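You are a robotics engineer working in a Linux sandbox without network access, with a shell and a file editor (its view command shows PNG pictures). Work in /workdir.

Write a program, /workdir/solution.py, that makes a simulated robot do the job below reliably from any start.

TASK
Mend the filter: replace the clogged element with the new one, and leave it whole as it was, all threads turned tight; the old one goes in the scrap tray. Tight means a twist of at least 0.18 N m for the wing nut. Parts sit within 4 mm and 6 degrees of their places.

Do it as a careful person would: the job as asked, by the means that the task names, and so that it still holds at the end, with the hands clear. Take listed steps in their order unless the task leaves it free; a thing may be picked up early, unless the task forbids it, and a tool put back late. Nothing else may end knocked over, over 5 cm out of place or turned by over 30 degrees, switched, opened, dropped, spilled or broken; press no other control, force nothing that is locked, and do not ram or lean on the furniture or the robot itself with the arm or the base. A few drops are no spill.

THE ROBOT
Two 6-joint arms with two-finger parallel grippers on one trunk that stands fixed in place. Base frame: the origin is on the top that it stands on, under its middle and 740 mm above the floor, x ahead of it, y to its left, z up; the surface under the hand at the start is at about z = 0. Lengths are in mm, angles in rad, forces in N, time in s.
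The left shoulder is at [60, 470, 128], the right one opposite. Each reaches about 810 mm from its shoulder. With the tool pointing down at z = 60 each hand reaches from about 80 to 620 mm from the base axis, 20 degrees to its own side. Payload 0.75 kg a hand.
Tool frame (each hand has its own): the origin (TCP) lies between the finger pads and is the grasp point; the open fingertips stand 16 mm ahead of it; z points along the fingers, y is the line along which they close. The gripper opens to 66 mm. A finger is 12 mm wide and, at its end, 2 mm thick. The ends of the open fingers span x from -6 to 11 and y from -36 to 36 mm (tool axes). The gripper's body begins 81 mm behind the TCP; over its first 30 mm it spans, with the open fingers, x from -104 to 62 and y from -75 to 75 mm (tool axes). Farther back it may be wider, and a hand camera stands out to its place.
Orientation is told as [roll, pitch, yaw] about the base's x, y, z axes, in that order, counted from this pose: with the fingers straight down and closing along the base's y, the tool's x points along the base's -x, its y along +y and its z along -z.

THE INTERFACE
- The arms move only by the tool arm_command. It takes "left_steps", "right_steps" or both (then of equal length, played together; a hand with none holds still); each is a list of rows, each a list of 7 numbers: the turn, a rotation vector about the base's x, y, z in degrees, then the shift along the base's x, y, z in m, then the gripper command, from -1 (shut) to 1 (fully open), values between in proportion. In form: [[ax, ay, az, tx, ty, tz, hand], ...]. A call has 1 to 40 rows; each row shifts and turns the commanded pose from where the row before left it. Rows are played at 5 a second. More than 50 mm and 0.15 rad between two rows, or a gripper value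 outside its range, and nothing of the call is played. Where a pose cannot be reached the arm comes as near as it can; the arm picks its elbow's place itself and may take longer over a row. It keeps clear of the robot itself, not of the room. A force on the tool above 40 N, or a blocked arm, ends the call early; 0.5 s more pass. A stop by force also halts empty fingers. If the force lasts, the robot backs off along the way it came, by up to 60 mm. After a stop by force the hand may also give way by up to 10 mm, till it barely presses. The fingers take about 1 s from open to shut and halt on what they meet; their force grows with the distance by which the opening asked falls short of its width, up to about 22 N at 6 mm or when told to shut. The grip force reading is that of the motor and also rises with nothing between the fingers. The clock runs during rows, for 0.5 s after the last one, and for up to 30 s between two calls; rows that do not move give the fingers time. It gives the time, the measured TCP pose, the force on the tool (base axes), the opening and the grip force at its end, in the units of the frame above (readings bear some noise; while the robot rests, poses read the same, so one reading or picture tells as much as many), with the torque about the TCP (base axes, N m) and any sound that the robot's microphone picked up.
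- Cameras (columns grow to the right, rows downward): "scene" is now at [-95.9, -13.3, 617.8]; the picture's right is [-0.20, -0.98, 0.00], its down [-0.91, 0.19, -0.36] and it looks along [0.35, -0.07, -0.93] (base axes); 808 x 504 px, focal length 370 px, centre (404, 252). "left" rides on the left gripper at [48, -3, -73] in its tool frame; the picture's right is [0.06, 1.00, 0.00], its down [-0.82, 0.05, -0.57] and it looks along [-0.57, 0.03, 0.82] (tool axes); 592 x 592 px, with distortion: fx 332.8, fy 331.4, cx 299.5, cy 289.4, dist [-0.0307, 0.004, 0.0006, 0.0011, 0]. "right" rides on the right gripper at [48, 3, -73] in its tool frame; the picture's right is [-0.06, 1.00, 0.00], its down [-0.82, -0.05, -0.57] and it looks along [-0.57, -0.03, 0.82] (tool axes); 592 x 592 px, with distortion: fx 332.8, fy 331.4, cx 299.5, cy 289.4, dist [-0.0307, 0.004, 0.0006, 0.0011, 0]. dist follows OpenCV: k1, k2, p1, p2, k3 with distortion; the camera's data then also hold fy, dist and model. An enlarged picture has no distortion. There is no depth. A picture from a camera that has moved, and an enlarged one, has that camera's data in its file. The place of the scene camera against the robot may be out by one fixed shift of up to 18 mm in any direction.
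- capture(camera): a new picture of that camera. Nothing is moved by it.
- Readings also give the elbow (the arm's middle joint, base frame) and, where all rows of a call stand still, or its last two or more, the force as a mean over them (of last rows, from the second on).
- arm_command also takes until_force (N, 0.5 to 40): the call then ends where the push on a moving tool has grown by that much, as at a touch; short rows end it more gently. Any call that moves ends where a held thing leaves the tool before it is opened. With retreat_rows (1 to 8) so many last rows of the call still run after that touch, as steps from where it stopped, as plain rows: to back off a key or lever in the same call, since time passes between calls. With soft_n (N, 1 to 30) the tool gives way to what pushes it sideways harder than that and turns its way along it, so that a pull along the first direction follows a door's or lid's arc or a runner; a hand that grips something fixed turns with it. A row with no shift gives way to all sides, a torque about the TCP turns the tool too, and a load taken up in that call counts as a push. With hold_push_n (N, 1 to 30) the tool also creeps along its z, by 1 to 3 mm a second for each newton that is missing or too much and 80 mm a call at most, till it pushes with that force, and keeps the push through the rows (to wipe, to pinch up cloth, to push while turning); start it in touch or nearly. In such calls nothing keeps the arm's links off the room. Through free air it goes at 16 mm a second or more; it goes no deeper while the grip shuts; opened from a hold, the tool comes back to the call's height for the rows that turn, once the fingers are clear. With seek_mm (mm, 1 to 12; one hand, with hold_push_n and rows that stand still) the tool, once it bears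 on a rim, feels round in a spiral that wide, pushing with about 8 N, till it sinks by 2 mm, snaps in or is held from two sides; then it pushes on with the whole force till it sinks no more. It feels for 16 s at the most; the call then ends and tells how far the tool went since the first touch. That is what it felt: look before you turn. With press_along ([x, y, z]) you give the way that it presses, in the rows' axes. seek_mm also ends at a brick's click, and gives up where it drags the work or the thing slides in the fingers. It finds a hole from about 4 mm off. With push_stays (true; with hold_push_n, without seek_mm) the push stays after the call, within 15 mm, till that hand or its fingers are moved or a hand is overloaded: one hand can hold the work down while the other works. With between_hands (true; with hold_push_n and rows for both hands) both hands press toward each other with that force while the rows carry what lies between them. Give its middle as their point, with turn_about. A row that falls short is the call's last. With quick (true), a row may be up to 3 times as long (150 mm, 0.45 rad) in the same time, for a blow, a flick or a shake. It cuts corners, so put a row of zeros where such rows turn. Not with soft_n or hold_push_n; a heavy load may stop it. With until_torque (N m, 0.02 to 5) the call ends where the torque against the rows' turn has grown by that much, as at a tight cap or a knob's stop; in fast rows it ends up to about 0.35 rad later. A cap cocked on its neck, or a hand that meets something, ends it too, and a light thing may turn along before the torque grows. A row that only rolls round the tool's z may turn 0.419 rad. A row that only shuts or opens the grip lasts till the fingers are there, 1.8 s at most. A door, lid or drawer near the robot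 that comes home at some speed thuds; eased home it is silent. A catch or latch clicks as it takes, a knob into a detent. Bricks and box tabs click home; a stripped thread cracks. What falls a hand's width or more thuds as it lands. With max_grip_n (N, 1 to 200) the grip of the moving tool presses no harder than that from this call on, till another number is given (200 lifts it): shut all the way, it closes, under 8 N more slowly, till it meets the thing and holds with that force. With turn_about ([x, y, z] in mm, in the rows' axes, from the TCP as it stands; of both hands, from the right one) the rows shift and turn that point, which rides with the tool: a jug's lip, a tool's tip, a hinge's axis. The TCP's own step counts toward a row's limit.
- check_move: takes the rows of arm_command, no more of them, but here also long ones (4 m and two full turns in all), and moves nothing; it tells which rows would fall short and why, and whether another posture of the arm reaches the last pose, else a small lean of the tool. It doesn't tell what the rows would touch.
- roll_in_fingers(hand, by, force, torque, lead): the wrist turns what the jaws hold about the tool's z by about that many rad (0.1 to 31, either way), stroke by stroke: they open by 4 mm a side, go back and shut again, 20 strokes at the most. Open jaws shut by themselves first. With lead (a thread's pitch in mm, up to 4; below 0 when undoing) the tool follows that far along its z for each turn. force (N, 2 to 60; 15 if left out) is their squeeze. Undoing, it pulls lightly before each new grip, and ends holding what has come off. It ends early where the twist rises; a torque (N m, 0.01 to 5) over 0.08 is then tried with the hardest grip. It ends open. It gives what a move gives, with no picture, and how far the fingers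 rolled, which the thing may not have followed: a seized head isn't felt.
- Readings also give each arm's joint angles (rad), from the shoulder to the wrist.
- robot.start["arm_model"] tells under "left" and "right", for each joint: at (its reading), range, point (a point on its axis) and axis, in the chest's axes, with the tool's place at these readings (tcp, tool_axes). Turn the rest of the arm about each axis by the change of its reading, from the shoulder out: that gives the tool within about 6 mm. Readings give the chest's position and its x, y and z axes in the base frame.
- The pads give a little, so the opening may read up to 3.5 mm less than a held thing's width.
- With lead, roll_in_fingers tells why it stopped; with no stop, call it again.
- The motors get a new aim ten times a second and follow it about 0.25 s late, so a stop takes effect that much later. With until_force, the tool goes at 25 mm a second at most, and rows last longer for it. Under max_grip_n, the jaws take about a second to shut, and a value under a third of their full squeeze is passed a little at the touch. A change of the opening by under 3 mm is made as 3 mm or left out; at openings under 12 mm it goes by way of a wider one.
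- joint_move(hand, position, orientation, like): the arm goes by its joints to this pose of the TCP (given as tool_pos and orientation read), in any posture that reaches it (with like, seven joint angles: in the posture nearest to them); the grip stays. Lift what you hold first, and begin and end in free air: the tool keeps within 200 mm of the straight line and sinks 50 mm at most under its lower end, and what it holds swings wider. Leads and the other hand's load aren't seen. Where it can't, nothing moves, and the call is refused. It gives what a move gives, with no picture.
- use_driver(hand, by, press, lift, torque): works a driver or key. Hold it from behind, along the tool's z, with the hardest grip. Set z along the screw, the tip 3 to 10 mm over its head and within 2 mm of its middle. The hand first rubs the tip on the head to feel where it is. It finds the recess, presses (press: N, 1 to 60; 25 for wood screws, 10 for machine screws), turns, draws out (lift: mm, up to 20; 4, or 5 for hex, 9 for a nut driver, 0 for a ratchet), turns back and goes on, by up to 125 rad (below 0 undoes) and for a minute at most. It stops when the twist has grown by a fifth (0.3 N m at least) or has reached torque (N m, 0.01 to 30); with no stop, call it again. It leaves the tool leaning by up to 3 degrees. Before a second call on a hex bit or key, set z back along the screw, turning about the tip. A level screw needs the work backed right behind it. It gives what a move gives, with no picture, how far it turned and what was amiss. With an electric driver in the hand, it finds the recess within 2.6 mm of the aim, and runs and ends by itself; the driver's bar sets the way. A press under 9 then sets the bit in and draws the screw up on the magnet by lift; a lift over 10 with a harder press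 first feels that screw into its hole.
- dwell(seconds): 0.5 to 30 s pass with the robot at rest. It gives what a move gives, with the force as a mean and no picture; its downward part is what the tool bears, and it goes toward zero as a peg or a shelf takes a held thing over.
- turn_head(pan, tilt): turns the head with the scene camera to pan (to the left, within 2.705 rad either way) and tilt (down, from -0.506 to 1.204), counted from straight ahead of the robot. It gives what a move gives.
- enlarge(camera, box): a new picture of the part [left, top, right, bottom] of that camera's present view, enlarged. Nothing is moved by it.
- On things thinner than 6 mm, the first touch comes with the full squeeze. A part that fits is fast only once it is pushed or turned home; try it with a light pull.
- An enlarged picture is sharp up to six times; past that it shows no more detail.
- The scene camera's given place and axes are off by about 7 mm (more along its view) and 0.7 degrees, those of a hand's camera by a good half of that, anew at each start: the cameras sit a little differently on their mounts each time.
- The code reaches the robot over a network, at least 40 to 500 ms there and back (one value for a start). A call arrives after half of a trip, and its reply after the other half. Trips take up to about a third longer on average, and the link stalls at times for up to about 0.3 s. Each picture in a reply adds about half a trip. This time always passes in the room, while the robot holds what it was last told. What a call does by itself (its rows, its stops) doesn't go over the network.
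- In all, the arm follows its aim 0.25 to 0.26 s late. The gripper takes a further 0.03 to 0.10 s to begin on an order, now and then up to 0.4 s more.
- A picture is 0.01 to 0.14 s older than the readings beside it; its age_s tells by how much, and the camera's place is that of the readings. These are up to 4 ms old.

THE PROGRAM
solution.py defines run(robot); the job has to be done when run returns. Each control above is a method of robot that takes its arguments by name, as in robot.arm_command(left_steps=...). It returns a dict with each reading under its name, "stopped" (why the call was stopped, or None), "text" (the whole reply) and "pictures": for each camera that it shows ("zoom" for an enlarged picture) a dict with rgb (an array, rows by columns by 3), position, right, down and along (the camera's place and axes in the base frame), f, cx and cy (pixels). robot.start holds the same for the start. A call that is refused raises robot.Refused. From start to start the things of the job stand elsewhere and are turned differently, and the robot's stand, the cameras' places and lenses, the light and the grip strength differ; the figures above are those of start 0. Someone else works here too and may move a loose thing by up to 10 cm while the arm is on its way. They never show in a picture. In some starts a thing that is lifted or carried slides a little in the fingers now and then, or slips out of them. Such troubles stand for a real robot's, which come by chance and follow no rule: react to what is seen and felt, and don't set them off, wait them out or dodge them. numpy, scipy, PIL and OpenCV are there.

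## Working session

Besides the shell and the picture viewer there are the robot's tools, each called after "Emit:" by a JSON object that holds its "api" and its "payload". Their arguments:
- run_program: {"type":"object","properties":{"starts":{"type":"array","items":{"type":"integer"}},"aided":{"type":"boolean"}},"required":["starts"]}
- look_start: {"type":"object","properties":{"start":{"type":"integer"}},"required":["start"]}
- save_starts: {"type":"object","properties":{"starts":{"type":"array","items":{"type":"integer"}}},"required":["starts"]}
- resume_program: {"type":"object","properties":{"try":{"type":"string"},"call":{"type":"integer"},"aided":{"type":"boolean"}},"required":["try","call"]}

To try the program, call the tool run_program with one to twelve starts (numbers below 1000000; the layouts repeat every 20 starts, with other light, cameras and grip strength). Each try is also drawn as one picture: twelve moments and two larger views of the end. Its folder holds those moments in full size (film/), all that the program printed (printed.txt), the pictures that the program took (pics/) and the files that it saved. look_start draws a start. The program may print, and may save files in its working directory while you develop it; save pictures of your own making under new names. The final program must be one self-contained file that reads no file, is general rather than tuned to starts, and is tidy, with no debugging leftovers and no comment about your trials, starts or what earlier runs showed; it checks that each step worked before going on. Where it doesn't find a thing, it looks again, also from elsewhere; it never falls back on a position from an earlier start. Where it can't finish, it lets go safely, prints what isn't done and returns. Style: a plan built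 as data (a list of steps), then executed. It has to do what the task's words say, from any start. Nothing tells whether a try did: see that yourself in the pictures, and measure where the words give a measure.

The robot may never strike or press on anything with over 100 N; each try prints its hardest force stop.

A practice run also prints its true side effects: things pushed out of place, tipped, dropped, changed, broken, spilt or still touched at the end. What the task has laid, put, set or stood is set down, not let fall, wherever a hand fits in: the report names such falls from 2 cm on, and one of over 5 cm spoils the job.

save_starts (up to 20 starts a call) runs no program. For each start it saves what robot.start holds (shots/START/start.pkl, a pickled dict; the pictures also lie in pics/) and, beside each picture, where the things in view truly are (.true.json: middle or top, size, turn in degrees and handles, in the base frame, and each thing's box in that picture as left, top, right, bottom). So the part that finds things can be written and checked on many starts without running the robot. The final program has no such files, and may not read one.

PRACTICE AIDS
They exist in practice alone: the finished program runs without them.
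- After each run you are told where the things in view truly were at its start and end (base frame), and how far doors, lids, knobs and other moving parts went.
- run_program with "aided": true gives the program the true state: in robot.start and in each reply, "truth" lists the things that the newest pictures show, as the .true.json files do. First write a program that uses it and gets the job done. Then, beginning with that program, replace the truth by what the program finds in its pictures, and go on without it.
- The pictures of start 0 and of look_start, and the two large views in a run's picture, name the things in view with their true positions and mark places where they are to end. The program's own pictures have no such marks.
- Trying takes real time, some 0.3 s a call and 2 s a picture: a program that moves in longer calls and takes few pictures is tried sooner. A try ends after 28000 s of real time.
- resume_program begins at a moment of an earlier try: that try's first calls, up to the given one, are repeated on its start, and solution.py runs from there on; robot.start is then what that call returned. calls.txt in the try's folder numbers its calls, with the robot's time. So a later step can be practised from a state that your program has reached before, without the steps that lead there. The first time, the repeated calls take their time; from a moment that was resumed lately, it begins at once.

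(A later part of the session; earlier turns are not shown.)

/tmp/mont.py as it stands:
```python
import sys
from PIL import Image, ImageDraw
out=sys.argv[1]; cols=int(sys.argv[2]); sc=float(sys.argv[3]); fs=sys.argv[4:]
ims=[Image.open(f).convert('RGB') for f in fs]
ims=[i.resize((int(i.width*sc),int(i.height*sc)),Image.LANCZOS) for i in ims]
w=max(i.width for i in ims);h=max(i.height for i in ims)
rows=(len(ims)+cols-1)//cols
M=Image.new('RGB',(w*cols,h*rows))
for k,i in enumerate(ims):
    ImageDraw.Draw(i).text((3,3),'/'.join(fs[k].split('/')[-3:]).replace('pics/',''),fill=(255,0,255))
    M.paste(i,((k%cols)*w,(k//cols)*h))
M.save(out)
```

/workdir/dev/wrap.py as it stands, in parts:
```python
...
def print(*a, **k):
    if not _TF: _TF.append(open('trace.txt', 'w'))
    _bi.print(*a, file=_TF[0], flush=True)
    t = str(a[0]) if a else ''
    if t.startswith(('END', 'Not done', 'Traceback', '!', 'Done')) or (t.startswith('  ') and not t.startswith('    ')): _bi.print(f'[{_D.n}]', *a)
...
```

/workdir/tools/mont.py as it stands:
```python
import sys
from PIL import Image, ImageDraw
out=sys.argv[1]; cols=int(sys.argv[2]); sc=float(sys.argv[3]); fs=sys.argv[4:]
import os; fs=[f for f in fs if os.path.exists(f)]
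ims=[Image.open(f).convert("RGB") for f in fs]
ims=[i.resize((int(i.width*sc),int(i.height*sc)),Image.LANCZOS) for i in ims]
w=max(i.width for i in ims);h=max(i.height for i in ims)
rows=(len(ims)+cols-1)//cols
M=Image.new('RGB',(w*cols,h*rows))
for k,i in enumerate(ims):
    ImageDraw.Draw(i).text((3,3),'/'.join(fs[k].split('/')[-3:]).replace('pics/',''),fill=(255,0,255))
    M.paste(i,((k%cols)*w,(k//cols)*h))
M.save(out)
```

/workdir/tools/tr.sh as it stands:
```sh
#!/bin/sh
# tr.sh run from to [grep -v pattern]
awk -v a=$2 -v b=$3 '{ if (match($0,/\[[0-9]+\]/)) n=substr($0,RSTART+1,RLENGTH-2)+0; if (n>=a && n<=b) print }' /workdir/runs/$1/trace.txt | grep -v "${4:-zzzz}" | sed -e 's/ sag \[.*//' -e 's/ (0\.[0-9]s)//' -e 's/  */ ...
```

```bash
cd /workdir && ls runs/022_start24/dbg | sed -n 1,400p | grep -E "^0(025|153|159)"; python3 tools/mont.py /tmp/m.png 2 1 runs/022_start24/dbg/0025_* runs/022_start24/dbg/0153_*; W=200 sh tools/tr.sh 022_start24 220 270 | cut -c1-200
```

```text
0025_014_pin.jpg
0025_015_sight.jpg
0153_052_pin.jpg
0153_053_sight.jpg
0159_054_pin.jpg
0159_055_sight.jpg
 [220] 316s pin share 0.77 moved [-0. -0.4 0. ] at [242.1 12.3 0. ] tilt [-0. -0.] yaw 0 
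 [220] 316s sight wing nut share 0.65 moved [-0.3 -1.3 -0. ] at [241.5 11.5 149.5] tilt [ 1.1 -0.6] yaw -11 TRUE[220] [250.0, 0.0] z[152.0, 175.0] yaw80.0 tilt0
 [221] 318s settle miss [-1.1 -0.4 0.2] l at [241. 12.3 168.2] yaw -101 J6 -0.58 o 65.9 F [-3.6 9.4 -3.3] M [-0.07, 0.02, -0.06] off [-0.5 18.3 -6.1]
 [222] 320s opening l at [241.7 11.5 168.5] yaw -101 J6 -0.58 o 16.6 F [-0.7 2.2 0.9] M [0.05, -0.04, -0.02] off [-0.5 18.3 -6.1]
 [224] 323s roll 3.1 False l at [242.5 12.7 168.7] yaw 79 J6 2.56 o 16.6 F [ 2.1 -2.4 2.1] M [0.17, 0.02, -0.06] off [-0.5 18.3 -6.1]
 [225] 324s opening l at [241.9 10.6 168.8] yaw 79 J6 2.57 o 65.9 F [ 2.2 -4.9 2.7] M [0.03, -0.01, 0.05] off [-0.5 18.3 -6.1]
 [226] 327s roll -3.1 False l at [242.5 10.8 168.8] yaw -101 J6 -0.58 o 65.9 F [ 1.8 -6. 2.3] M [0.05, -0.01, 0.04] off [-0.5 18.3 -6.1]
 the wing nut does not come free
 route wing nut [242. 12.7 149.5] tilt 0 yaw -11 None ('right', 0, 79)
 [227] 333s cross miss [-6.8 -0.3 3.8] l at [202.8 450.4 347.7] yaw -45 J6 -0.58 o 65.9 F [-1. -1.8 -4.6] M [0.03, -0.07, 0.11] off [-0.5 18.3 -6.1]
 [228] 339s cross miss [ 0.1 0.4 -1.9] r at [242.2 13.1 226.1] yaw 79 J6 -0.18 o 65.9 F [ -4. -11. -5.1] M [0.06, -0.04, -0.1] off [-0.5 18.3 -6.1]
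 [229] 339s find_lens share 0.82 moved [-0. -0.1 0.1] at [242.2 13.1 226.1] tilt [-0. -0.1] yaw 79 
 [230] 339s pin share 0.93 moved [25.4 -5.9 -1.3] at [272. 3.5 -1.1] tilt [-3.7 2.7] yaw -2 
 [230] 339s sight wing nut share 0.79 moved [0.2 0.4 0.8] at [242.2 13.1 150.3] tilt [ 0.3 -0.1] yaw 170 TRUE[230] [250.0, 0.0] z[152.0, 175.0] yaw-100.0 tilt0
 [231] 341s settle miss [-0.1 0.4 -0.9] r at [242. 13.1 199. ] yaw 80 J6 -0.18 o 65.9 F [1.2 0.5 3.1] M [-0.04, 0.09, 0.07] off [-15.7 16.1 -3.3]
 [232] 341s pin share 0.90 moved [0.9 0.7 0.2] at [243.1 13.7 0.2] tilt [-0.2 -0.3] yaw 1 
 [232] 341s sight wing nut share 0.70 moved [-0.2 0.3 0.9] at [241.5 13. 151.3] tilt [ 1.9 -0.1] yaw -10 TRUE[232] [250.0, 0.0] z[152.0, 175.0] yaw-100.0 tilt0
 [233] 343s settle miss [-0.2 -0.1 -0.5] r at [241.9 12.7 169.2] yaw 80 J6 -0.18 o 65.9 F [ 5.1 10.9 3.1] M [-0.08, 0.05, 0.05] off [-16.2 16.1 -3.5]
 [234] 343s pin share 0.88 moved [-0.1 0. -0.7] at [242. 12.7 -0.7] tilt [-0. 0.] yaw 1 
 [234] 343s sight wing nut share 0.53 moved [-0. 0.4 -0.5] at [242. 13.2 150.7] tilt [ 0. -0.8] yaw 169 TRUE[234] [250.0, 0.0] z[152.0, 175.0] yaw-100.0 tilt0 (1.4s)
 [234] 343s settle miss [ 0. -0.1 0.7] r at [242.1 12.6 169.9] yaw 80 J6 -0.18 o 65.9 F [ 5.1 10.9 3.1] M [-0.08, 0.05, 0.05] off [-16. 16. -2.8]
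 [235] 343s pin share 0.87 moved [0.1 0.1 0. ] at [242.1 12.8 0. ] tilt [-0. -0.] yaw 0 
 [235] 343s sight wing nut share 0.51 moved [-0. 0.6 -0.3] at [242. 13.5 150.4] tilt [ 0.2 -0.7] yaw 169 TRUE[235] [250.0, 0.0] z[152.0, 175.0] yaw-100.0 tilt0 (1.7s)
 [236] 347s roll -3.2 False r at [241.7 12.2 170.1] yaw -101 J6 2.98 o 65.9 F [3.1 8.1 1.3] M [-0.07, -0.02, 0.07] off [-16.1 16. -2.8]
 [237] 347s pin share 0.84 moved [-1.1 -0.8 0.2] at [239.7 10.4 0.2] tilt [1. 1.3] yaw 0 
 [237] 347s sight wing nut share 0.51 moved [-0.2 -0.9 -0.6] at [242.1 11.7 149.8] tilt [-1.2 0.2] yaw -10 TRUE[237] [250.0, 0.0] z[152.0, 175.0] yaw-100.0 tilt0 (1.1s)
 [239] 350s settle miss [ 0.1 0.1 -0.5] r at [242.1 12.8 167.8] yaw -100 J6 2.95 o 65.9 F [ -3. -10.5 -3.2] M [0.02, 0.02, -0.06] off [-16.7 14.6 -3.1]
 [240] 351s opening r at [242.1 14.5 167.8] yaw -100 J6 2.95 o 16.6 F [-0.1 -0.5 1.6] M [-0.07, 0.07, -0.02] off [-16.7 14.6 -3.1]
 [242] 354s roll 3.1 False r at [241.4 11.3 168.5] yaw 80 J6 -0.19 o 16.6 F [-1.3 -2. 2.3] M [-0.18, 0.08, -0.12] off [-16.7 14.6 -3.1]
 [243] 356s opening r at [242.8 15.7 167.4] yaw 80 J6 -0.19 o 65.9 F [1.9 5.7 2.4] M [-0.06, -0.02, -0.11] off [-16.7 14.6 -3.1]
 [244] 358s roll -3.1 False r at [242.4 14.1 167.9] yaw -99 J6 2.95 o 65.9 F [-3.1 -7.4 -4.2] M [0.05, -0.05, 0.1] off [-16.7 14.6 -3.1]
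 [245] 358s pin share 0.85 moved [-0.1 0.3 -0.1] at [241.9 13. -0.1] tilt [ 0.1 -0. ] yaw 0 
 [245] 358s sight wing nut share 0.52 moved [-0.2 -1.2 0.1] at [242. 11.4 149.9] tilt [-0.7 0.4] yaw -9 TRUE[245] [250.0, 0.0] z[152.0, 175.0] yaw80.0 tilt0 (1.0s)
 [245] 358s settle miss [ 0.4 1.1 -0.4] r at [242.4 13.8 168. ] yaw -99 J6 2.95 o 65.9 F [-3.1 -7.4 -4.2] M [0.05, -0.05, 0.1] off [-16.7 14.3 -3. ]
 [246] 361s opening r at [242.2 14.6 168.2] yaw -100 J6 2.95 o 16.6 F [-0.8 -2.3 -0.1] M [0.06, -0.01, 0.02] off [-16.7 14.3 -3. ]
 [248] 364s roll 3.1 False r at [241.1 10.2 168.7] yaw 80 J6 -0.18 o 16.6 F [-2.8 -4.2 3. ] M [-0.29, 0.09, -0.09] off [-16.7 14.3 -3. ]
 [249] 366s opening r at [242.5 14.2 168.4] yaw 81 J6 -0.19 o 65.9 F [-2. -4.2 -2.8] M [0.06, -0.07, -0.08] off [-16.7 14.3 -3. ]
 [250] 368s roll -3.1 False r at [242.8 15.1 168.8] yaw -99 J6 2.95 o 65.9 F [-0.8 -2.7 -1.9] M [-0.06, -0.04, 0.05] off [-16.7 14.3 -3. ]
 [251] 368s pin share 0.86 moved [-0. 0.2 0.2] at [241.9 12.8 0.2] tilt [0.1 0.1] yaw 0 
 [251] 368s sight wing nut share 0.50 moved [-0.1 -0.9 0. ] at [242.1 11.7 149.9] tilt [-0.7 0.5] yaw -10 TRUE[251] [250.0, 0.0] z[152.0, 175.0] yaw-101.0 tilt0
 [252] 370s settle miss [ 0.8 0.5 -0.1] r at [242.8 13.2 168.3] yaw -100 J6 2.96 o 65.9 F [-3.6 -9.8 -2.9] M [0.04, -0.07, 0.07] off [-16.8 14. -3.2]
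 [253] 371s opening r at [242.5 14.6 167.4] yaw -100 J6 2.96 o 16.6 F [-1.6 -2.9 0. ] M [-0.06, -0.01, 0.07] off [-16.8 14. -3.2]
 [255] 375s roll 3.1 False r at [241.3 10.3 168. ] yaw 80 J6 -0.18 o 16.6 F [-2.3 -7.2 1.4] M [0.02, 0.01, -0.09] off [-16.8 14. -3.2]
 [256] 376s opening r at [242.8 14.2 167.8] yaw 80 J6 -0.19 o 65.9 F [ 0.1 0. -1.6] M [-0.04, 0.0, -0.07] off [-16.8 14. -3.2]
 [257] 379s roll -3.1 False r at [242.6 15.3 169.4] yaw -100 J6 2.95 o 65.9 F [1.2 1.4 0.9] M [-0.02, -0.01, 0.05] off [-16.8 14. -3.2]
 [258] 379s pin share 0.85 moved [ 0. -0.1 -0.2] at [242.2 12.5 -0.2] tilt [-0.1 0.1] yaw 0 
 [258] 379s sight wing nut share 0.51 moved [-0.1 -1.1 -0. ] at [242.1 11.5 149.9] tilt [-1. 0.4] yaw -10 TRUE[258] [250.0, 0.0] z[152.0, 175.0] yaw79.0 tilt0
 [259] 380s settle miss [ 1. 0.3 -0.7] r at [243. 13. 167.7] yaw -100 J6 2.96 o 65.9 F [ 4.7 10.9 2.1] M [0.04, 0.03, 0.07] off [-16.6 14. -3. ]
 [260] 382s opening r at [241.8 12.3 167.8] yaw -100 J6 2.96 o 16.6 F [ 4.5 11.6 1.4] M [-0.09, 0.0, 0.04] off [-16.6 14. -3. ]
 [263] 385s ease_to True miss [ 0.1 1. -0.5] r at [242.3 13.4 178.4] yaw -100 J6 2.96 o 16.6 F [-5.8 -9.5 -4.6] M [0.08, -0.02, -0.04] off [-16.6 14. -3. ]
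 [265] 386s see_load wing nut share 0.66 moved [-1.2 -0. -0.3] at [-0.9 0.1 17.7] tilt [-0.2 -0.4] yaw -90 TRUE[265] [250.0, 1.0] z[171.0, 195.0] yaw79.0 tilt0
 [265] 386s see_load wing nut share 0.68 moved [-2. -0.1 -0. ] at [-0.3 0.1 17.9] tilt [-6.5 -1. ] yaw -91 TRUE[265] [250.0, 1.0] z[171.0, 195.0] yaw79.0 tilt0
 landing {'onward': True} (array([ 240., -160., 0.]), 0, 60)
! DROP wing nut from [233.4 -45.7 174.2]
 [267] 394s opening r at [233.9 -53.1 190.6] yaw 31 J6 0.52 o 65.9 F [3. 5.8 0.3] M [0.11, 0.02, -0.06] load [233.8 -45.7 174.5] [ 2.9 -22.7] off [-16.6 14. -3. ]
 [268] 396s opening r at [233.8 -53.2 190.7] yaw 32 J6 0.52 o 0.0 F [ 2.8 5.4 -0.4] M [0.08, -0.01, 0.06] load [233.7 -45.8 174.6] [ 2.9 -22.7] off [-16.6 14. -3. ]
 the wing nut has slipped out of the fingers
 [269] 397s opening r at [233.2 -53.8 190.7] yaw 32 J6 0.52 o 12.2 F [ 0.8 2.4 -1.3] M [0.03, -0.14, 0.06] off [-16.6 14. -3. ]
```

View /tmp/m.png

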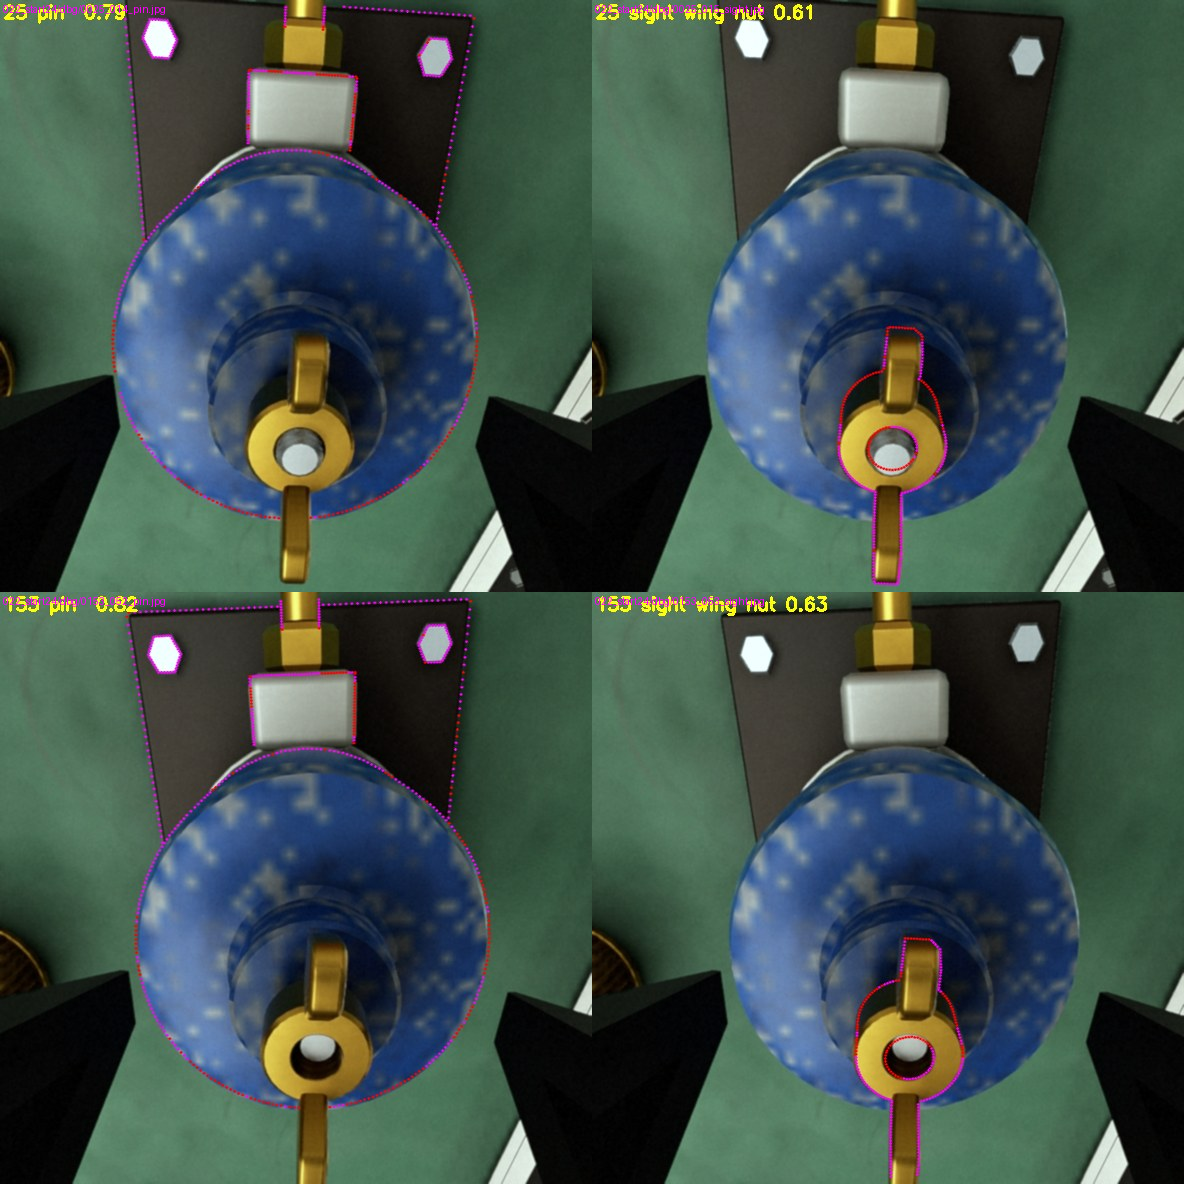

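```bash
cd /workdir && cat dev/env.py | head -80; cat > /tmp/zs.py <<'E'
import re,glob,sys,numpy as np,collections
D=collections.defaultdict(list)
for f in sorted(glob.glob('/workdir/runs/0[12][0-9]_start*/trace.txt')):
    run=f.split('/')[-2]
    if run[:3]<'017': continue
    for l in open(f):
        m=re.search(r'sight (.*?) share ([\d.]+) moved.*? at \[(.*?)\].*TRUE\[\d+\] \[(.*?)\] z\[([\d.]+), ([\d.]+)\]',l)
        if m:
            z=float(m.group(3).split()[2]); tz=float(m.group(5))
            if tz>35 : D[(m.group(1),int(tz) if tz in(40,106,76,144,152) else 0)].append((z-tz,run))
for k in sorted(D):
    e=np.array([a for a,_ in D[k]])
    print(k,len(e),np.percentile(e,[0,1,5,50,95,99,100]).round(1), sorted(D[k])[0][1], sorted(D[k])[-1][1])
E
python3 /tmp/zs.py
```

```text
import glob
for _f in sorted(glob.glob('/workdir/src/*.py')): exec(open(_f).read())
exec(open('/workdir/dev/util.py').read())
('clogged element', 40) 122 [-37.3  -2.4   0.5   1.3   2.9   3.3   3.7] 022_start24 017_start14
('cover', 76) 164 [-1.7 -1.1 -0.6  0.2  0.7  0.9  1. ] 019_start0 021_start7
('new element', 40) 32 [-0.6 -0.6 -0.6 -0.4  1.2  1.8  2. ] 017_start14 019_start12
('spring', 0) 3 [-183.1 -183.1 -183.  -182.4 -182.2 -182.2 -182.2] 022_start24 022_start24
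('spring', 106) 147 [-1.7 -1.6 -1.   0.3  1.1  1.6  1.8] 017_start6 017_start12
('wing nut', 0) 757 [-70.2  -2.5  -2.2  -0.8   1.3   1.8   2.2] 022_start7 019_start9
('wing nut', 144) 256 [-2.4 -2.2 -1.8 -0.2  1.3  1.5  1.6] 019_start19 022_start25
('wing nut', 152) 340 [-3.3 -2.9 -2.7 -1.6  0.7  1.1  1.4] 022_start24 019_start13
```

```bash
cd /workdir && cat runs/022_start7/printed.txt | head -40; W=190 sh tools/tr.sh 022_start7 385 560 "opening\|  pin share\|s pin share" | head -130
```

```text
[126] ! DROP wing nut from [70.8 85.1 99.6]
[128]   the wing nut has slipped out of the fingers
[251] ! DROP cover from [ 16.6 145.9 118. ]
[253]   the cover has slipped out of the fingers
[295] ! DROP clogged element from [287.3 105.5 193.7]
[297]   the clogged element has slipped out of the fingers
[405]   the spring is not where it was
[499]   the hand met something on its way
[500]   the hand met something on its way
[501]   the hand met something on its way
[547]   the wing nut does not go down over the stud
[592]   the wing nut does not go down over the stud
[644]   the wing nut does not go down over the stud
[648]   the hand met something on its way
[649]   the wing nut has slipped out of the fingers
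[774]   the wing nut has slipped out of the fingers
[987]   the wing nut does not go down over the stud
[987] Not done: put the wing nut on; tighten the wing nut; take the hands clear
[999] END calls 999 sim 1561.2 real 1893 cpu 171
 [385] 555s pin share 0.94 moved [-0. 0.1 2. ] at [210.1 3.2 2. ] tilt [0.2 0. ] yaw 0 
 [385] 555s see_load spring share 0.75 moved [ 0.1 0. -0.2] at [ 0.6 0.3 19.3] tilt [0.2 0.3] yaw 81 TRUE[385] [200.0, -2.0] z[171.0, 188.0] yaw-91.0 tilt1
 [385] 555s see_load spring share 0.75 moved [-0.1 0.3 -0.2] at [ 0.6 0.3 19.3] tilt [0.3 0.2] yaw 81 TRUE[385] [200.0, -2.0] z[171.0, 188.0] yaw-91.0 tilt1
 [389] 560s settle miss [-0.5 0. -0. ] r at [210.4 3.8 183.3] yaw 75 J6 -0.04 o 27.7 F [-2.5 -4.9 -1.2] M [-0.07, 0.01, -0.11] load [209.9 3.3 164. ] [-0.2 -0.2] off [14.5 -2.3 -2.6]
 [390] 560s pin share 0.93 moved [ 0.1 0.1 -0. ] at [210.6 3.3 -0. ] tilt [-0.2 -0. ] yaw 0 
 [390] 560s see_load spring share 0.79 moved [-0. 0.1 -0.1] at [ 0.6 0.3 19.2] tilt [0.3 0.3] yaw 81 TRUE[390] [200.0, 0.0] z[166.0, 182.0] yaw-91.0 tilt0
 [390] 560s see_load spring share 0.77 moved [-0.1 0.3 -0.3] at [ 0.6 0.3 19.2] tilt [0.4 0.3] yaw 80 TRUE[390] [200.0, 0.0] z[166.0, 182.0] yaw-91.0 tilt0
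 [399] 573s ease_to False miss [ 0.7 1.2 17.6] r at [211.6 5. 138.9] yaw 75 J6 -0.04 o 27.7 F [2.8 8.1 1.4] M [-0.07, -0.01, 0.04] load [211. 4.4 119.6] [0.1 0.1] off [14.7 -2.4 -2.6]
 [400] STOP None | ['the right tool went since the first touch: [-2.0, -0.7, -0.5]'] [194.4, 7.3, 126.2] [12.4, 1.4, 11.0] [0.11, 0.14, -0.13]
 [401] 593s ease_to True miss [-1.5 1. 1.9] r at [209.4 4.7 123.2] yaw 72 J6 0.02 o 27.9 F [ 9.1 -3.7 5.6] M [0.16, -0.27, -0.09] load [209.1 4.3 103.9] [-1. -0.5] off [14.7 -2.4 -2.6]
 [405] 597s pin share 0.90 moved [-0.8 -0. -1.1] at [209.5 3.1 -1.1] tilt [0. 0.] yaw 0 
 [405] 597s sight spring share 0.32 moved [2.2 1.7 1. ] at [212.5 4.8 107. ] tilt [-0.2 0.5] yaw -0 TRUE[405] [200.0, -1.0] z[106.0, 122.0] yaw-137.0 tilt0
 the spring is not where it was
 [406] 604s cross miss [-4.6 -2.6 7.5] r at [ 220.7 -437.4 356. ] yaw 45 J6 -0.56 o 65.9 F [-0.7 1.4 -3.2] M [-0.03, 0.01, -0.06] off [15.4 -2.4 -1.5]
 [408] 604s search_stud spring share 0.76 moved [-0.1 -0.1 -0.1] at [210.3 3.1 -0.1] tilt [-0.1 -0. ] yaw 0 TRUE[408] [200.0, -1.0] z[106.0, 122.0] yaw-137.0 tilt0
 [408] 604s search_stud spring share 0.80 moved [ 0.1 -1.1 -0.3] at [210.4 2.1 105.7] tilt [-0.6 0. ] yaw -5 TRUE[408] [200.0, -1.0] z[106.0, 122.0] yaw-137.0 tilt0
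put the cover back
=== STEP 8 at call 408, t=603.6
 route cover [-49. 153.3 0. ] tilt 0 yaw -3 [210.3 3.2 76. ] ('left', 0, -120)
 [409] 610s cross miss [-0.2 0.7 -4.5] l at [-49.2 154. 118.5] yaw -120 J6 -0.15 o 65.5 F [ 1.8 5.7 -0.3] M [0.09, 0.0, 0.14] off [ 4.9 -4. 0.6]
 [410] 610s sight cover share 0.83 moved [2.8 3.9 3.1] at [-46.1 157.4 3.1] tilt [-0.3 -0.1] yaw -6 TRUE[410] [-62.0, 154.0] z[0.0, 68.0] yaw-109.0 tilt0
 [411] 612s settle miss [-1.3 0.1 -1. ] l at [-47.7 157.3 93. ] yaw -120 J6 -0.16 o 65.5 F [-0.9 0.3 2.4] M [0.08, 0.01, 0.06] off [ 4.9 -4. -2.4]
 [412] 612s sight cover share 0.73 moved [-0. 0.2 -0.2] at [-46.3 157.4 -0.2] tilt [-0.2 0. ] yaw -4 TRUE[412] [-62.0, 154.0] z[0.0, 68.0] yaw-109.0 tilt0
 [413] 614s settle miss [ 0.2 -0.1 -0.4] l at [-46.3 157.3 69.6] yaw -120 J6 -0.15 o 65.5 F [-0.6 -0.4 1.6] M [0.09, 0.03, -0.07] off [ 4.9 -4. -2.3]
 [414] 614s sight cover share 0.72 moved [ 0.1 0.2 -0.2] at [-46.3 157.5 -0.2] tilt [-0.2 0.3] yaw -5 TRUE[414] [-62.0, 154.0] z[0.0, 68.0] yaw-109.0 tilt0
 [414] 614s settle miss [ 0.2 -0.4 -0.2] l at [-46.3 157.3 69.8] yaw -120 J6 -0.15 o 65.5 F [-0.6 -0.4 1.6] M [0.09, 0.03, -0.07] off [ 4.9 -4. -2.1]
 [417] 617s see_load cover share 0.76 moved [-0.3 0. 0.5] at [-1.5 0.3 68.9] tilt [ 0.4 -0.5] yaw -114 TRUE[417] [-60.0, 153.0] z[31.0, 100.0] yaw-109.0 tilt0
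 [417] 617s see_load cover share 0.75 moved [-0.3 0.1 0.4] at [-1.4 0.5 68.8] tilt [ 0.4 -0.6] yaw -114 TRUE[417] [-60.0, 153.0] z[31.0, 100.0] yaw-109.0 tilt0
 [418] 622s cross miss [ 4.1 2.6 -10. ] l at [214.4 5.7 238. ] yaw -75 J6 -0.05 o 32.8 F [-0.6 4.8 -3.1] M [0.01, 0.01, -0.02] load [214.5 5.9 169.1] [-0.1 -1. ] off [ 4.9 -4. -2.1]
 [419] 622s pin share 0.95 moved [ 0.8 -0.4 2.3] at [211.1 3.1 2.3] tilt [-0. -0.3] yaw 1 
 [419] 622s see_load cover share 0.71 moved [-0.6 0. -0.1] at [-2. 0.3 68.7] tilt [ 0.2 -0.4] yaw -114 TRUE[419] [204.0, 2.0] z[169.0, 238.0] yaw-68.0 tilt1
 [419] 622s see_load cover share 0.74 moved [-1.1 0. 0.9] at [-1.9 0.2 69.3] tilt [-0.2 -0.3] yaw -113 TRUE[419] [204.0, 2.0] z[169.0, 238.0] yaw-68.0 tilt1
 [423] 627s settle miss [-1.4 1.2 -0.5] l at [208.6 6.1 232.3] yaw -75 J6 -0.04 o 32.8 F [-2.8 9. -5.5] M [-0.03, 0.0, -0.03] load [208.6 4.7 163.5] [ 0.2 -0.3] off [ 4.2 -2.7 -4.4]
 [424] 627s pin share 0.94 moved [ 0. 0.1 -0.1] at [210.3 3.2 -0.1] tilt [-0. 0.1] yaw 0 
 [424] 627s see_load cover share 0.73 moved [-0. 0. 0.1] at [-2. 0.3 68.9] tilt [ 0.1 -0.4] yaw -113 TRUE[424] [199.0, 1.0] z[166.0, 234.0] yaw-68.0 tilt0
 [424] 627s see_load cover share 0.75 moved [-1. 0.1 0.6] at [-1.9 0.3 69. ] tilt [ 0. -0.4] yaw -114 TRUE[424] [199.0, 1.0] z[166.0, 234.0] yaw-68.0 tilt0
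 [428] 631s settle miss [-0.3 -1.8 -0.1] l at [209.7 3.2 232.8] yaw -75 J6 -0.04 o 32.8 F [-1.6 5.5 -3.7] M [0.08, -0.02, 0.01] load [209.9 1. 163.9] [0.1 0.3] off [ 4.3 -3.1 -4.3]
 [429] 631s pin share 0.94 moved [-0.1 -0.1 0.1] at [210.1 3.2 0.1] tilt [ 0.1 -0.1] yaw 0 
 [429] 631s see_load cover share 0.71 moved [-0.2 -0.1 0.1] at [-2.2 0.1 69. ] tilt [ 0.3 -0.2] yaw -112 TRUE[429] [200.0, -2.0] z[166.0, 235.0] yaw-68.0 tilt1
 [429] 631s see_load cover share 0.73 moved [-1.1 0. 0.6] at [-2.1 0.2 69. ] tilt [ 0.1 -0.3] yaw -113 TRUE[429] [200.0, -2.0] z[166.0, 235.0] yaw-68.0 tilt1
 [433] 636s settle miss [0.4 0.1 0.1] l at [210.4 5.2 233.1] yaw -75 J6 -0.04 o 32.8 F [ 3.6 -9.8 2.2] M [-0.01, 0.05, 0.05] load [211. 3.3 164.1] [-0.2 -0.1] off [ 4. -2.8 -4.4]
 [434] 636s pin share 0.94 moved [ 0.1 0.1 -0.1] at [210.5 3.2 -0.1] tilt [-0. 0.1] yaw 0 
 [434] 636s see_load cover share 0.72 moved [ 0.1 0.1 -0.1] at [-2.1 0.3 68.9] tilt [ 0.2 -0.4] yaw -111 TRUE[434] [201.0, 0.0] z[167.0, 235.0] yaw-68.0 tilt0
 [434] 636s see_load cover share 0.70 moved [-1. 0.1 0.4] at [-2.1 0.4 68.7] tilt [ 0.3 -0.5] yaw -114 TRUE[434] [201.0, 0.0] z[167.0, 235.0] yaw-68.0 tilt0
 [435] 636s pin share 0.95 moved [-0. -0.1 -0.1] at [210.2 3.1 -0.1] tilt [ 0. -0.1] yaw 0 
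 [435] 636s see_load cover share 0.70 moved [ 0. -0. -0.] at [-2.1 0.3 68.8] tilt [ 0.2 -0.4] yaw -111 TRUE[435] [201.0, 0.0] z[167.0, 235.0] yaw-68.0 tilt0
 [435] 636s see_load cover share 0.71 moved [-1. 0. 0.4] at [-2.1 0.2 68.8] tilt [ 0.2 -0.4] yaw -114 TRUE[435] [201.0, 0.0] z[167.0, 235.0] yaw-68.0 tilt0
 [439] 642s settle miss [ 0.9 -0.6 -2. ] l at [210.9 4.3 180.8] yaw -76 J6 -0.04 o 32.8 F [ 2.1 -11.1 1.7] M [0.08, 0.04, 0.07] load [211.5 2.5 112. ] [-0.2 0. ] off [ 4. -2.9 -4.3]
 [440] 642s pin share 0.92 moved [-0. 0.6 -1.3] at [210.3 3.5 -1.3] tilt [-0.1 0.2] yaw 0 
 [440] 642s see_load cover share 0.71 moved [ 0.1 0. -0.1] at [-2. 0.3 68.7] tilt [ 0.2 -0.4] yaw -112 TRUE[440] [202.0, -2.0] z[115.0, 183.0] yaw-68.0 tilt0
 [440] 642s see_load cover share 0.72 moved [-0.9 0. 0.4] at [-2. 0.2 68.8] tilt [ 0.1 -0.3] yaw -113 TRUE[440] [202.0, -2.0] z[115.0, 183.0] yaw-68.0 tilt0
 [442] 644s settle miss [ 0.2 -0.4 -0.2] l at [210.3 4.5 182.5] yaw -75 J6 -0.04 o 32.8 F [ 2.8 -11.1 0.7] M [0.07, 0.0, 0.04] load [210.5 3.1 113.8] [ 0. -0.2] off [ 4.2 -3.9 -3. ]
 [443] 644s pin share 0.92 moved [-0.4 0. -0. ] at [209.8 3.2 -0. ] tilt [0.1 0. ] yaw 0 
 [443] 644s see_load cover share 0.72 moved [ 0. 0. -0.] at [-2. 0.3 68.7] tilt [ 0.2 -0.4] yaw -112 TRUE[443] [201.0, 0.0] z[115.0, 183.0] yaw-68.0 tilt0
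 [443] 644s see_load cover share 0.73 moved [-0.9 0.1 0.3] at [-1.9 0.4 68.7] tilt [ 0.2 -0.5] yaw -114 TRUE[443] [201.0, 0.0] z[115.0, 183.0] yaw-68.0 tilt0
 [450] 654s ease_to True miss [-0.8 0.5 2.7] l at [209.3 5.3 143.4] yaw -75 J6 -0.04 o 32.8 F [ 0. -4.6 8.1] M [0.15, -0.06, -0.04] load [209.3 3.2 74.7] [0.2 0.4] off [ 4.4 -4. -3. ]
 [453] 658s pin share 0.95 moved [ 0.2 0.5 -0.6] at [210.8 3.2 -0.6] tilt [-0.2 0.4] yaw 0 
 [453] 658s sight cover share 0.71 moved [-0.4 -0.2 0.4] at [210.1 3.1 76.4] tilt [-0.3 -0.2] yaw -4 TRUE[453] [200.0, 0.0] z[76.0, 144.0] yaw-68.0 tilt0
put the wing nut on
=== STEP 9 at call 453, t=657.5
 route wing nut [169.5 56.7 15.6] tilt 90 yaw -22 None None
 route wing nut [169.5 56.7 15.6] tilt 90 yaw -22 None None
 route wing nut [169.5 56.7 15.6] tilt 90 yaw -22 None ('left', 42, -22)
 [454] 663s cross miss [-1.9 0.8 2.4] l at [124.2 75.2 82. ] yaw -22 J6 1.91 o 65.7 F [-0.6 -1.1 3. ] M [0.1, 0.05, -0.01] off [ 4.6 -5.2 -2.4]
 [455] 663s sight wing nut share 0.64 moved [-0.4 -1.3 3.5] at [169. 55.1 19. ] tilt 89 yaw -21 TRUE[455] [168.0, 49.0] z[6.0, 24.0] yaw68.0 tilt90
 [455] 663s sight wing nut share 0.25 moved [ 5. -4. -3.8] at [186.5 47.8 2.9] tilt [-4.8 1.9] yaw 172 TRUE[455] [168.0, 49.0] z[6.0, 24.0] yaw68.0 tilt90
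 [455] 663s sight wing nut share 0.64 moved [-0.4 -1.3 3.5] at [169. 55.1 19. ] tilt 89 yaw -20 TRUE[455] [168.0, 49.0] z[6.0, 24.0] yaw68.0 tilt90
 [455] 663s sight wing nut share 0.31 moved [-14.3 2.7 10.2] at [156.9 59.7 30.5] tilt 119 yaw -26 TRUE[455] [168.0, 49.0] z[6.0, 24.0] yaw68.0 tilt90
 [457] 667s settle miss [-0.9 0.2 1.4] l at [171.9 53.8 52. ] yaw -21 J6 1.90 o 65.7 F [ 0.1 -0.7 1.3] M [0.08, 0.01, 0.05] off [ 4.6 -5.2 -6. ]
 [458] 667s sight wing nut share 0.48 moved [ 0.3 -1.5 -1.5] at [169.3 53.6 14.1] tilt 90 yaw -21 TRUE[458] [168.0, 49.0] z[6.0, 24.0] yaw68.0 tilt90
 [463] 673s settle miss [ 0.4 -1.2 1.4] l at [173.6 50.9 30.2] yaw -21 J6 1.98 o 47.7 F [-0.7 0.3 -3.7] M [-0.08, 0.12, 0.01] off [ 4.6 -5.2 -4.6]
 [464] 673s sight wing nut share 0.57 moved [ 0. -0.2 -0.9] at [169.3 53.4 14.5] tilt 89 yaw -21 TRUE[464] [168.0, 49.0] z[6.0, 24.0] yaw68.0 tilt90
 [468] 678s settle miss [ 0.8 -1.7 0. ] l at [174. 50.2 28.9] yaw -21 J6 1.96 o 47.7 F [ 1.4 4.8 -0.1] M [-0.11, 0.06, -0.05] off [ 4.6 -5.2 -3.7]
 [472] 682s see_load wing nut share 0.64 moved [-0.2 -0.1 0.2] at [8.9 0. 3. ] tilt 48 yaw 0 TRUE[472] [166.0, 47.0] z[37.0, 56.0] yaw66.0 tilt92
 [472] 682s see_load wing nut share 0.62 moved [ 0. -0. -0.3] at [9. 0. 2.5] tilt 47 yaw 0 TRUE[472] [166.0, 47.0] z[37.0, 56.0] yaw66.0 tilt92
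 landing {'onward': True} (array([-40., 140., 0.]), 42, -135)
 [473] 691s cross miss [1. 1.2 1.1] l at [-33.7 146.4 103.4] yaw -135 J6 -1.43 o 41.2 F [ 0.7 -0.8 3.2] M [0.05, 0.01, 0.0] load [-30.4 149.6 95.2] [-40.9 -40.1] off [ 4.6 -5.2 -3.7]
 [474] 691s see_load wing nut share 0.43 moved [-2.9 0. 3.4] at [5.9 0.2 6.3] tilt 47 yaw 2 TRUE[474] [-48.0, 137.0] z[87.0, 111.0] yaw-45.0 tilt101
 [474] 691s see_load wing nut share 0.69 moved [-0.4 -0.3 0.4] at [ 7.3 -0.2 2. ] tilt 39 yaw 1 TRUE[474] [-48.0, 137.0] z[87.0, 111.0] yaw-45.0 tilt101
 [475] 693s settle miss [ 0.9 -0.7 -0.6] l at [-33.4 144.5 35.7] yaw -135 J6 -1.97 o 40.9 F [ 0.8 -0.6 4. ] M [0.04, 0.03, -0.04] load [-30.6 147.6 29.3] [-40.5 -39.5] off [ 4.6 -5.2 -3.7]
 [476] STOP row 10 (left hand): UF | [] [-37.7, 149.4, 20.5] [-0.6, -2.4, -0.4] [0.03, 0.11, 0.01]
 [477] STOP row 2 (left hand): UF | [] [-38.5, 148.5, 20.7] [-0.8, -1.2, -0.9] [0.01, 0.08, -0.01]
 [477] 697s touch_down True l at [-33.9 143.3 17. ] yaw -135 J6 -2.23 o 40.9 F [-0.8 -1.2 -0.9] M [0.01, 0.08, -0.01] load [-31.2 146.3 10.5] [-40.5 -39.7] off [ 4.6 -5.2 -3.7]
 route wing nut [-31.1 146.4 9. ] tilt 90 yaw -136 None ('right', -44, -136)
 [481] 707s cross miss [-1.9 -1.9 0.8] l at [212.6 425.3 347.1] yaw -46 J6 -0.53 o 65.9 F [-2.4 -1. -4.8] M [-0.04, 0.02, -0.1] off [ 4.6 -5.2 -3.7]
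 [482] 716s cross miss [ 2.7 -2.1 -5.2] r at [-46.5 126.6 67.8] yaw -136 J6 -1.61 o 65.9 F [-0.1 -1.4 3.1] M [-0.05, -0.04, 0.02] off [15.4 -2.4 -1.5]
 [483] 716s sight wing nut share 0.66 moved [-3.6 -3.5 -3. ] at [-35. 143.2 7.1] tilt 95 yaw -133 TRUE[483] [-48.0, 134.0] z[-5.0, 21.0] yaw-45.0 tilt119
 [483] 716s sight wing nut share 0.19 moved [-3.2 1.7 -4.4] at [-42.9 139.8 -4.4] tilt [ 0.4 -0.5] yaw 92 TRUE[483] [-48.0, 134.0] z[-5.0, 21.0] yaw-45.0 tilt119
 [483] 716s sight wing nut share 0.65 moved [-3.6 -3.5 -2.9] at [-35. 143.2 7.2] tilt 95 yaw -133 TRUE[483] [-48.0, 134.0] z[-5.0, 21.0] yaw-45.0 tilt119
 [483] 716s sight wing nut share 0.59 moved [-4.1 -4.1 0.5] at [-36.2 141.9 13.4] tilt 114 yaw -133 TRUE[483] [-48.0, 134.0] z[-5.0, 21.0] yaw-45.0 tilt119
 [484] 718s settle miss [ 1.5 -0.1 -2.5] r at [-50.9 124.7 41.5] yaw -133 J6 -1.57 o 65.9 F [-1. 2.1 2.1] M [-0.13, -0.04, -0.01] off [15.4 -2.4 1.8]
 [485] 718s sight wing nut share 0.53 moved [0.1 0.7 0.2] at [-35. 144. 8.3] tilt 86 yaw -133 TRUE[485] [-48.0, 134.0] z[-5.0, 21.0] yaw-45.0 tilt119
 [489] 723s settle miss [0.4 1.2 1.5] r at [-51.9 126.7 20.2] yaw -133 J6 -1.51 o 65.9 F [ 3.2 -5.8 1.5] M [-0.01, 0.05, -0.1] off [15.4 -2.4 1.4]
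 [490] 723s sight wing nut share 0.59 moved [ 0.2 0.2 -0.4] at [-34.7 144.2 8.8] tilt 91 yaw -133 TRUE[490] [-48.0, 134.0] z[-5.0, 21.0] yaw-45.0 tilt119
 [494] 727s settle miss [-1.4 1.1 1.9] r at [-53.5 126.8 20.5] yaw -133 J6 -1.51 o 65.9 F [ 4. -9.1 1.8] M [-0.04, 0.02, 0.08] off [15.4 -2.4 1.8]
 [498] 732s see_load wing nut share 0.47 moved [ 1.2 0. -0.4] at [12.4 -0.3 21.5] tilt 134 yaw -2 TRUE[498] [-47.0, 135.0] z[22.0, 49.0] yaw-43.0 tilt118
 [498] 732s see_load wing nut share 0.64 moved [ 1.7 0. -1.7] at [15.5 -0.4 16.3] tilt 112 yaw -2 TRUE[498] [-47.0, 135.0] z[22.0, 49.0] yaw-43.0 tilt118
 landing {'onward': True} (array([ 220., -180., 0.]), np.float64(45.999999999999986), 90)
 [499] STOP None | [] [-45.4, 139.0, 119.9] [4.3, -11.1, -1.9] [0.08, 0.03, -0.04]
 the hand met something on its way
 landing {'onward': True} (array([ 60., -120., 0.]), np.float64(45.999999999999986), 120)
 [500] STOP None | [] [-45.8, 139.2, 120.0] [3.0, -11.3, -1.8] [0.08, -0.02, 0.0]
 the hand met something on its way
 landing {'onward': True} (array([ 140., -160., 0.]), np.float64(45.999999999999986), 105)
 [501] STOP None | [] [-45.8, 139.3, 120.1] [3.6, -10.6, -1.5] [0.05, 0.02, -0.06]
 the hand met something on its way
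 landing {'onward': True} (array([ 200., -260., 0.]), np.float64(45.999999999999986), 0)
 [503] 747s cross miss [1. 6.9 5.4] r at [ 195.5 -253.1 111.2] yaw -1 J6 2.19 o 42.6 F [ 0.3 -0.3 -2.8] M [-0.01, -0.05, -0.05] load [ 196.3 -253. 88.8] [21.8 0.8] off [15.4 -2.4 1.8]
 [504] 747s see_load wing nut share 0.56 moved [-1.6 1. -1. ] at [13.8 1.7 15.4] tilt 112 yaw 4 TRUE[504] [195.0, -256.0] z[84.0, 117.0] yaw86.0 tilt27
 [504] 747s see_load wing nut share 0.62 moved [-0.1 1. -2.4] at [13.3 1.8 16.3] tilt 115 yaw 4 TRUE[504] [195.0, -256.0] z[84.0, 117.0] yaw86.0 tilt27
 [506] 750s settle miss [-1.7 2.2 0.7] r at [ 192.4 -258.8 38.6] yaw -0 J6 2.53 o 42.2 F [-1.2 1. 2.6] M [0.04, 0.1, 0.0] load [ 194. -256.9 18. ] [21. -4.] off [15.4 -2.4 1.8]
 [507] STOP row 10 (right hand): UF | [] [178.7, -257.7, 19.1] [-1.4, 1.4, -4.4] [0.13, 0.03, 0.04]
 [508] STOP row 3 (right hand): UF | [] [179.1, -256.7, 18.4] [-0.6, 3.5, -2.1] [0.05, -0.02, 0.01]
 [508] 754s touch_down True r at [ 194.5 -259.1 20.2] yaw -0 J6 2.61 o 40.9 F [-0.6 3.5 -2.1] M [0.05, -0.02, 0.01] load [ 196.1 -257.4 -0.4] [21. -3.3] off [15.4 -2.4 1.8]
 route wing nut [ 202.9 -258.5 0. ] tilt 0 yaw -3 [210.3 3.2 144. ] ('right', 0, 87)
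 [512] 765s cross miss [ 1.4 -1.9 0.4] r at [ 204.2 -260.4 78.9] yaw 87 J6 -0.49 o 65.9 F [0.2 0.4 1.7] M [-0.08, -0.01, 0.02] off [15.4 -2.4 1.8]
 [513] 765s sight wing nut share 0.81 moved [2.5 0.2 5.4] at [ 205.1 -257.8 5.4] tilt [ 1.4 -2.2] yaw -11 TRUE[513] [193.0, -261.0] z[0.0, 24.0] yaw78.0 tilt0
 [514] 767s settle miss [ 0.6 -0.7 1.2] r at [ 206.1 -259.2 50.7] yaw 80 J6 -0.36 o 65.9 F [0.6 1. 1.8] M [-0.06, -0.01, 0.14] off [15.4 -2.4 -3.6]
 [515] 767s sight wing nut share 0.86 moved [ 0. 0.1 -1.3] at [ 205.4 -258. -1.3] tilt [ 0.6 -2.2] yaw -11 TRUE[515] [193.0, -261.0] z[0.0, 24.0] yaw78.0 tilt0
 [519] 772s settle miss [1.4 1. 2.9] r at [ 207. -257.7 21.4] yaw 79 J6 -0.35 o 65.9 F [ 0.5 4.5 -1.8] M [-0.06, -0.01, -0.06] off [15.4 -2.4 -2.3]
 [520] 772s sight wing nut share 0.80 moved [-0.1 0.4 -0.8] at [ 205.3 -257.8 -0.8] tilt [ 0.8 -2.2] yaw -11 TRUE[520] [193.0, -261.0] z[0.0, 24.0] yaw78.0 tilt0
 [521] 773s settle miss [-0.2 -0.6 -1.3] r at [ 205.4 -259.1 17.2] yaw 80 J6 -0.37 o 65.9 F [ 0. -0.5 0.5] M [0.02, -0.06, -0.04] off [15.4 -2.4 -1.5]
 [524] 776s see_load wing nut share 0.77 moved [-0.7 0.1 0.8] at [-2.3 0.1 16.3] tilt [ 0.7 -0.1] yaw 90 TRUE[524] [191.0, -260.0] z[33.0, 57.0] yaw79.0 tilt0
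 [524] 776s see_load wing nut share 0.79 moved [-1.1 0. 0.5] at [-1.6 0.2 15.9] tilt [-4.8 -0.7] yaw 90 TRUE[524] [191.0, -260.0] z[33.0, 57.0] yaw79.0 tilt0
 [525] 781s cross miss [-1.5 2.1 -4.5] r at [208.8 5.2 192. ] yaw 75 J6 -0.04 o 16.6 F [-2.1 -9. -4.3] M [0.07, 0.01, 0.07] load [209.3 7.3 175.7] [ 0.1 -0.1] off [15.4 -2.4 -1.5]
 [526] 781s pin share 0.65 moved [ 1.8 -0.6 0.1] at [210.8 2.9 0.2] tilt [ 1.1 -0.3] yaw 0 
 [526] 781s see_load wing nut share 0.72 moved [-0.2 0. 0.1] at [-2.5 0.2 16.4] tilt [ 0.7 -0.4] yaw 90 TRUE[526] [198.0, 4.0] z[176.0, 200.0] yaw74.0 tilt0
 [526] 781s see_load wing nut share 0.72 moved [-1.5 0. 1.1] at [-2. 0.2 16.5] tilt [-4.4 -0.9] yaw 90 TRUE[526] [198.0, 4.0] z[176.0, 200.0] yaw74.0 tilt0
 [530] 786s settle miss [-2.3 0.9 1.6] r at [207.5 1.8 182.1] yaw 76 J6 -0.06 o 16.6 F [-4.8 -8.2 3.6] M [-0.01, 0.09, -0.06] load [208. 4.1 165.6] [ 0.1 -0.4] off [11.3 -1.1 -1.7]
 [531] 786s pin share 0.72 moved [-0.6 -0. 0.1] at [210.2 3.2 0.1] tilt [-0.5 -0.1] yaw 0 
```

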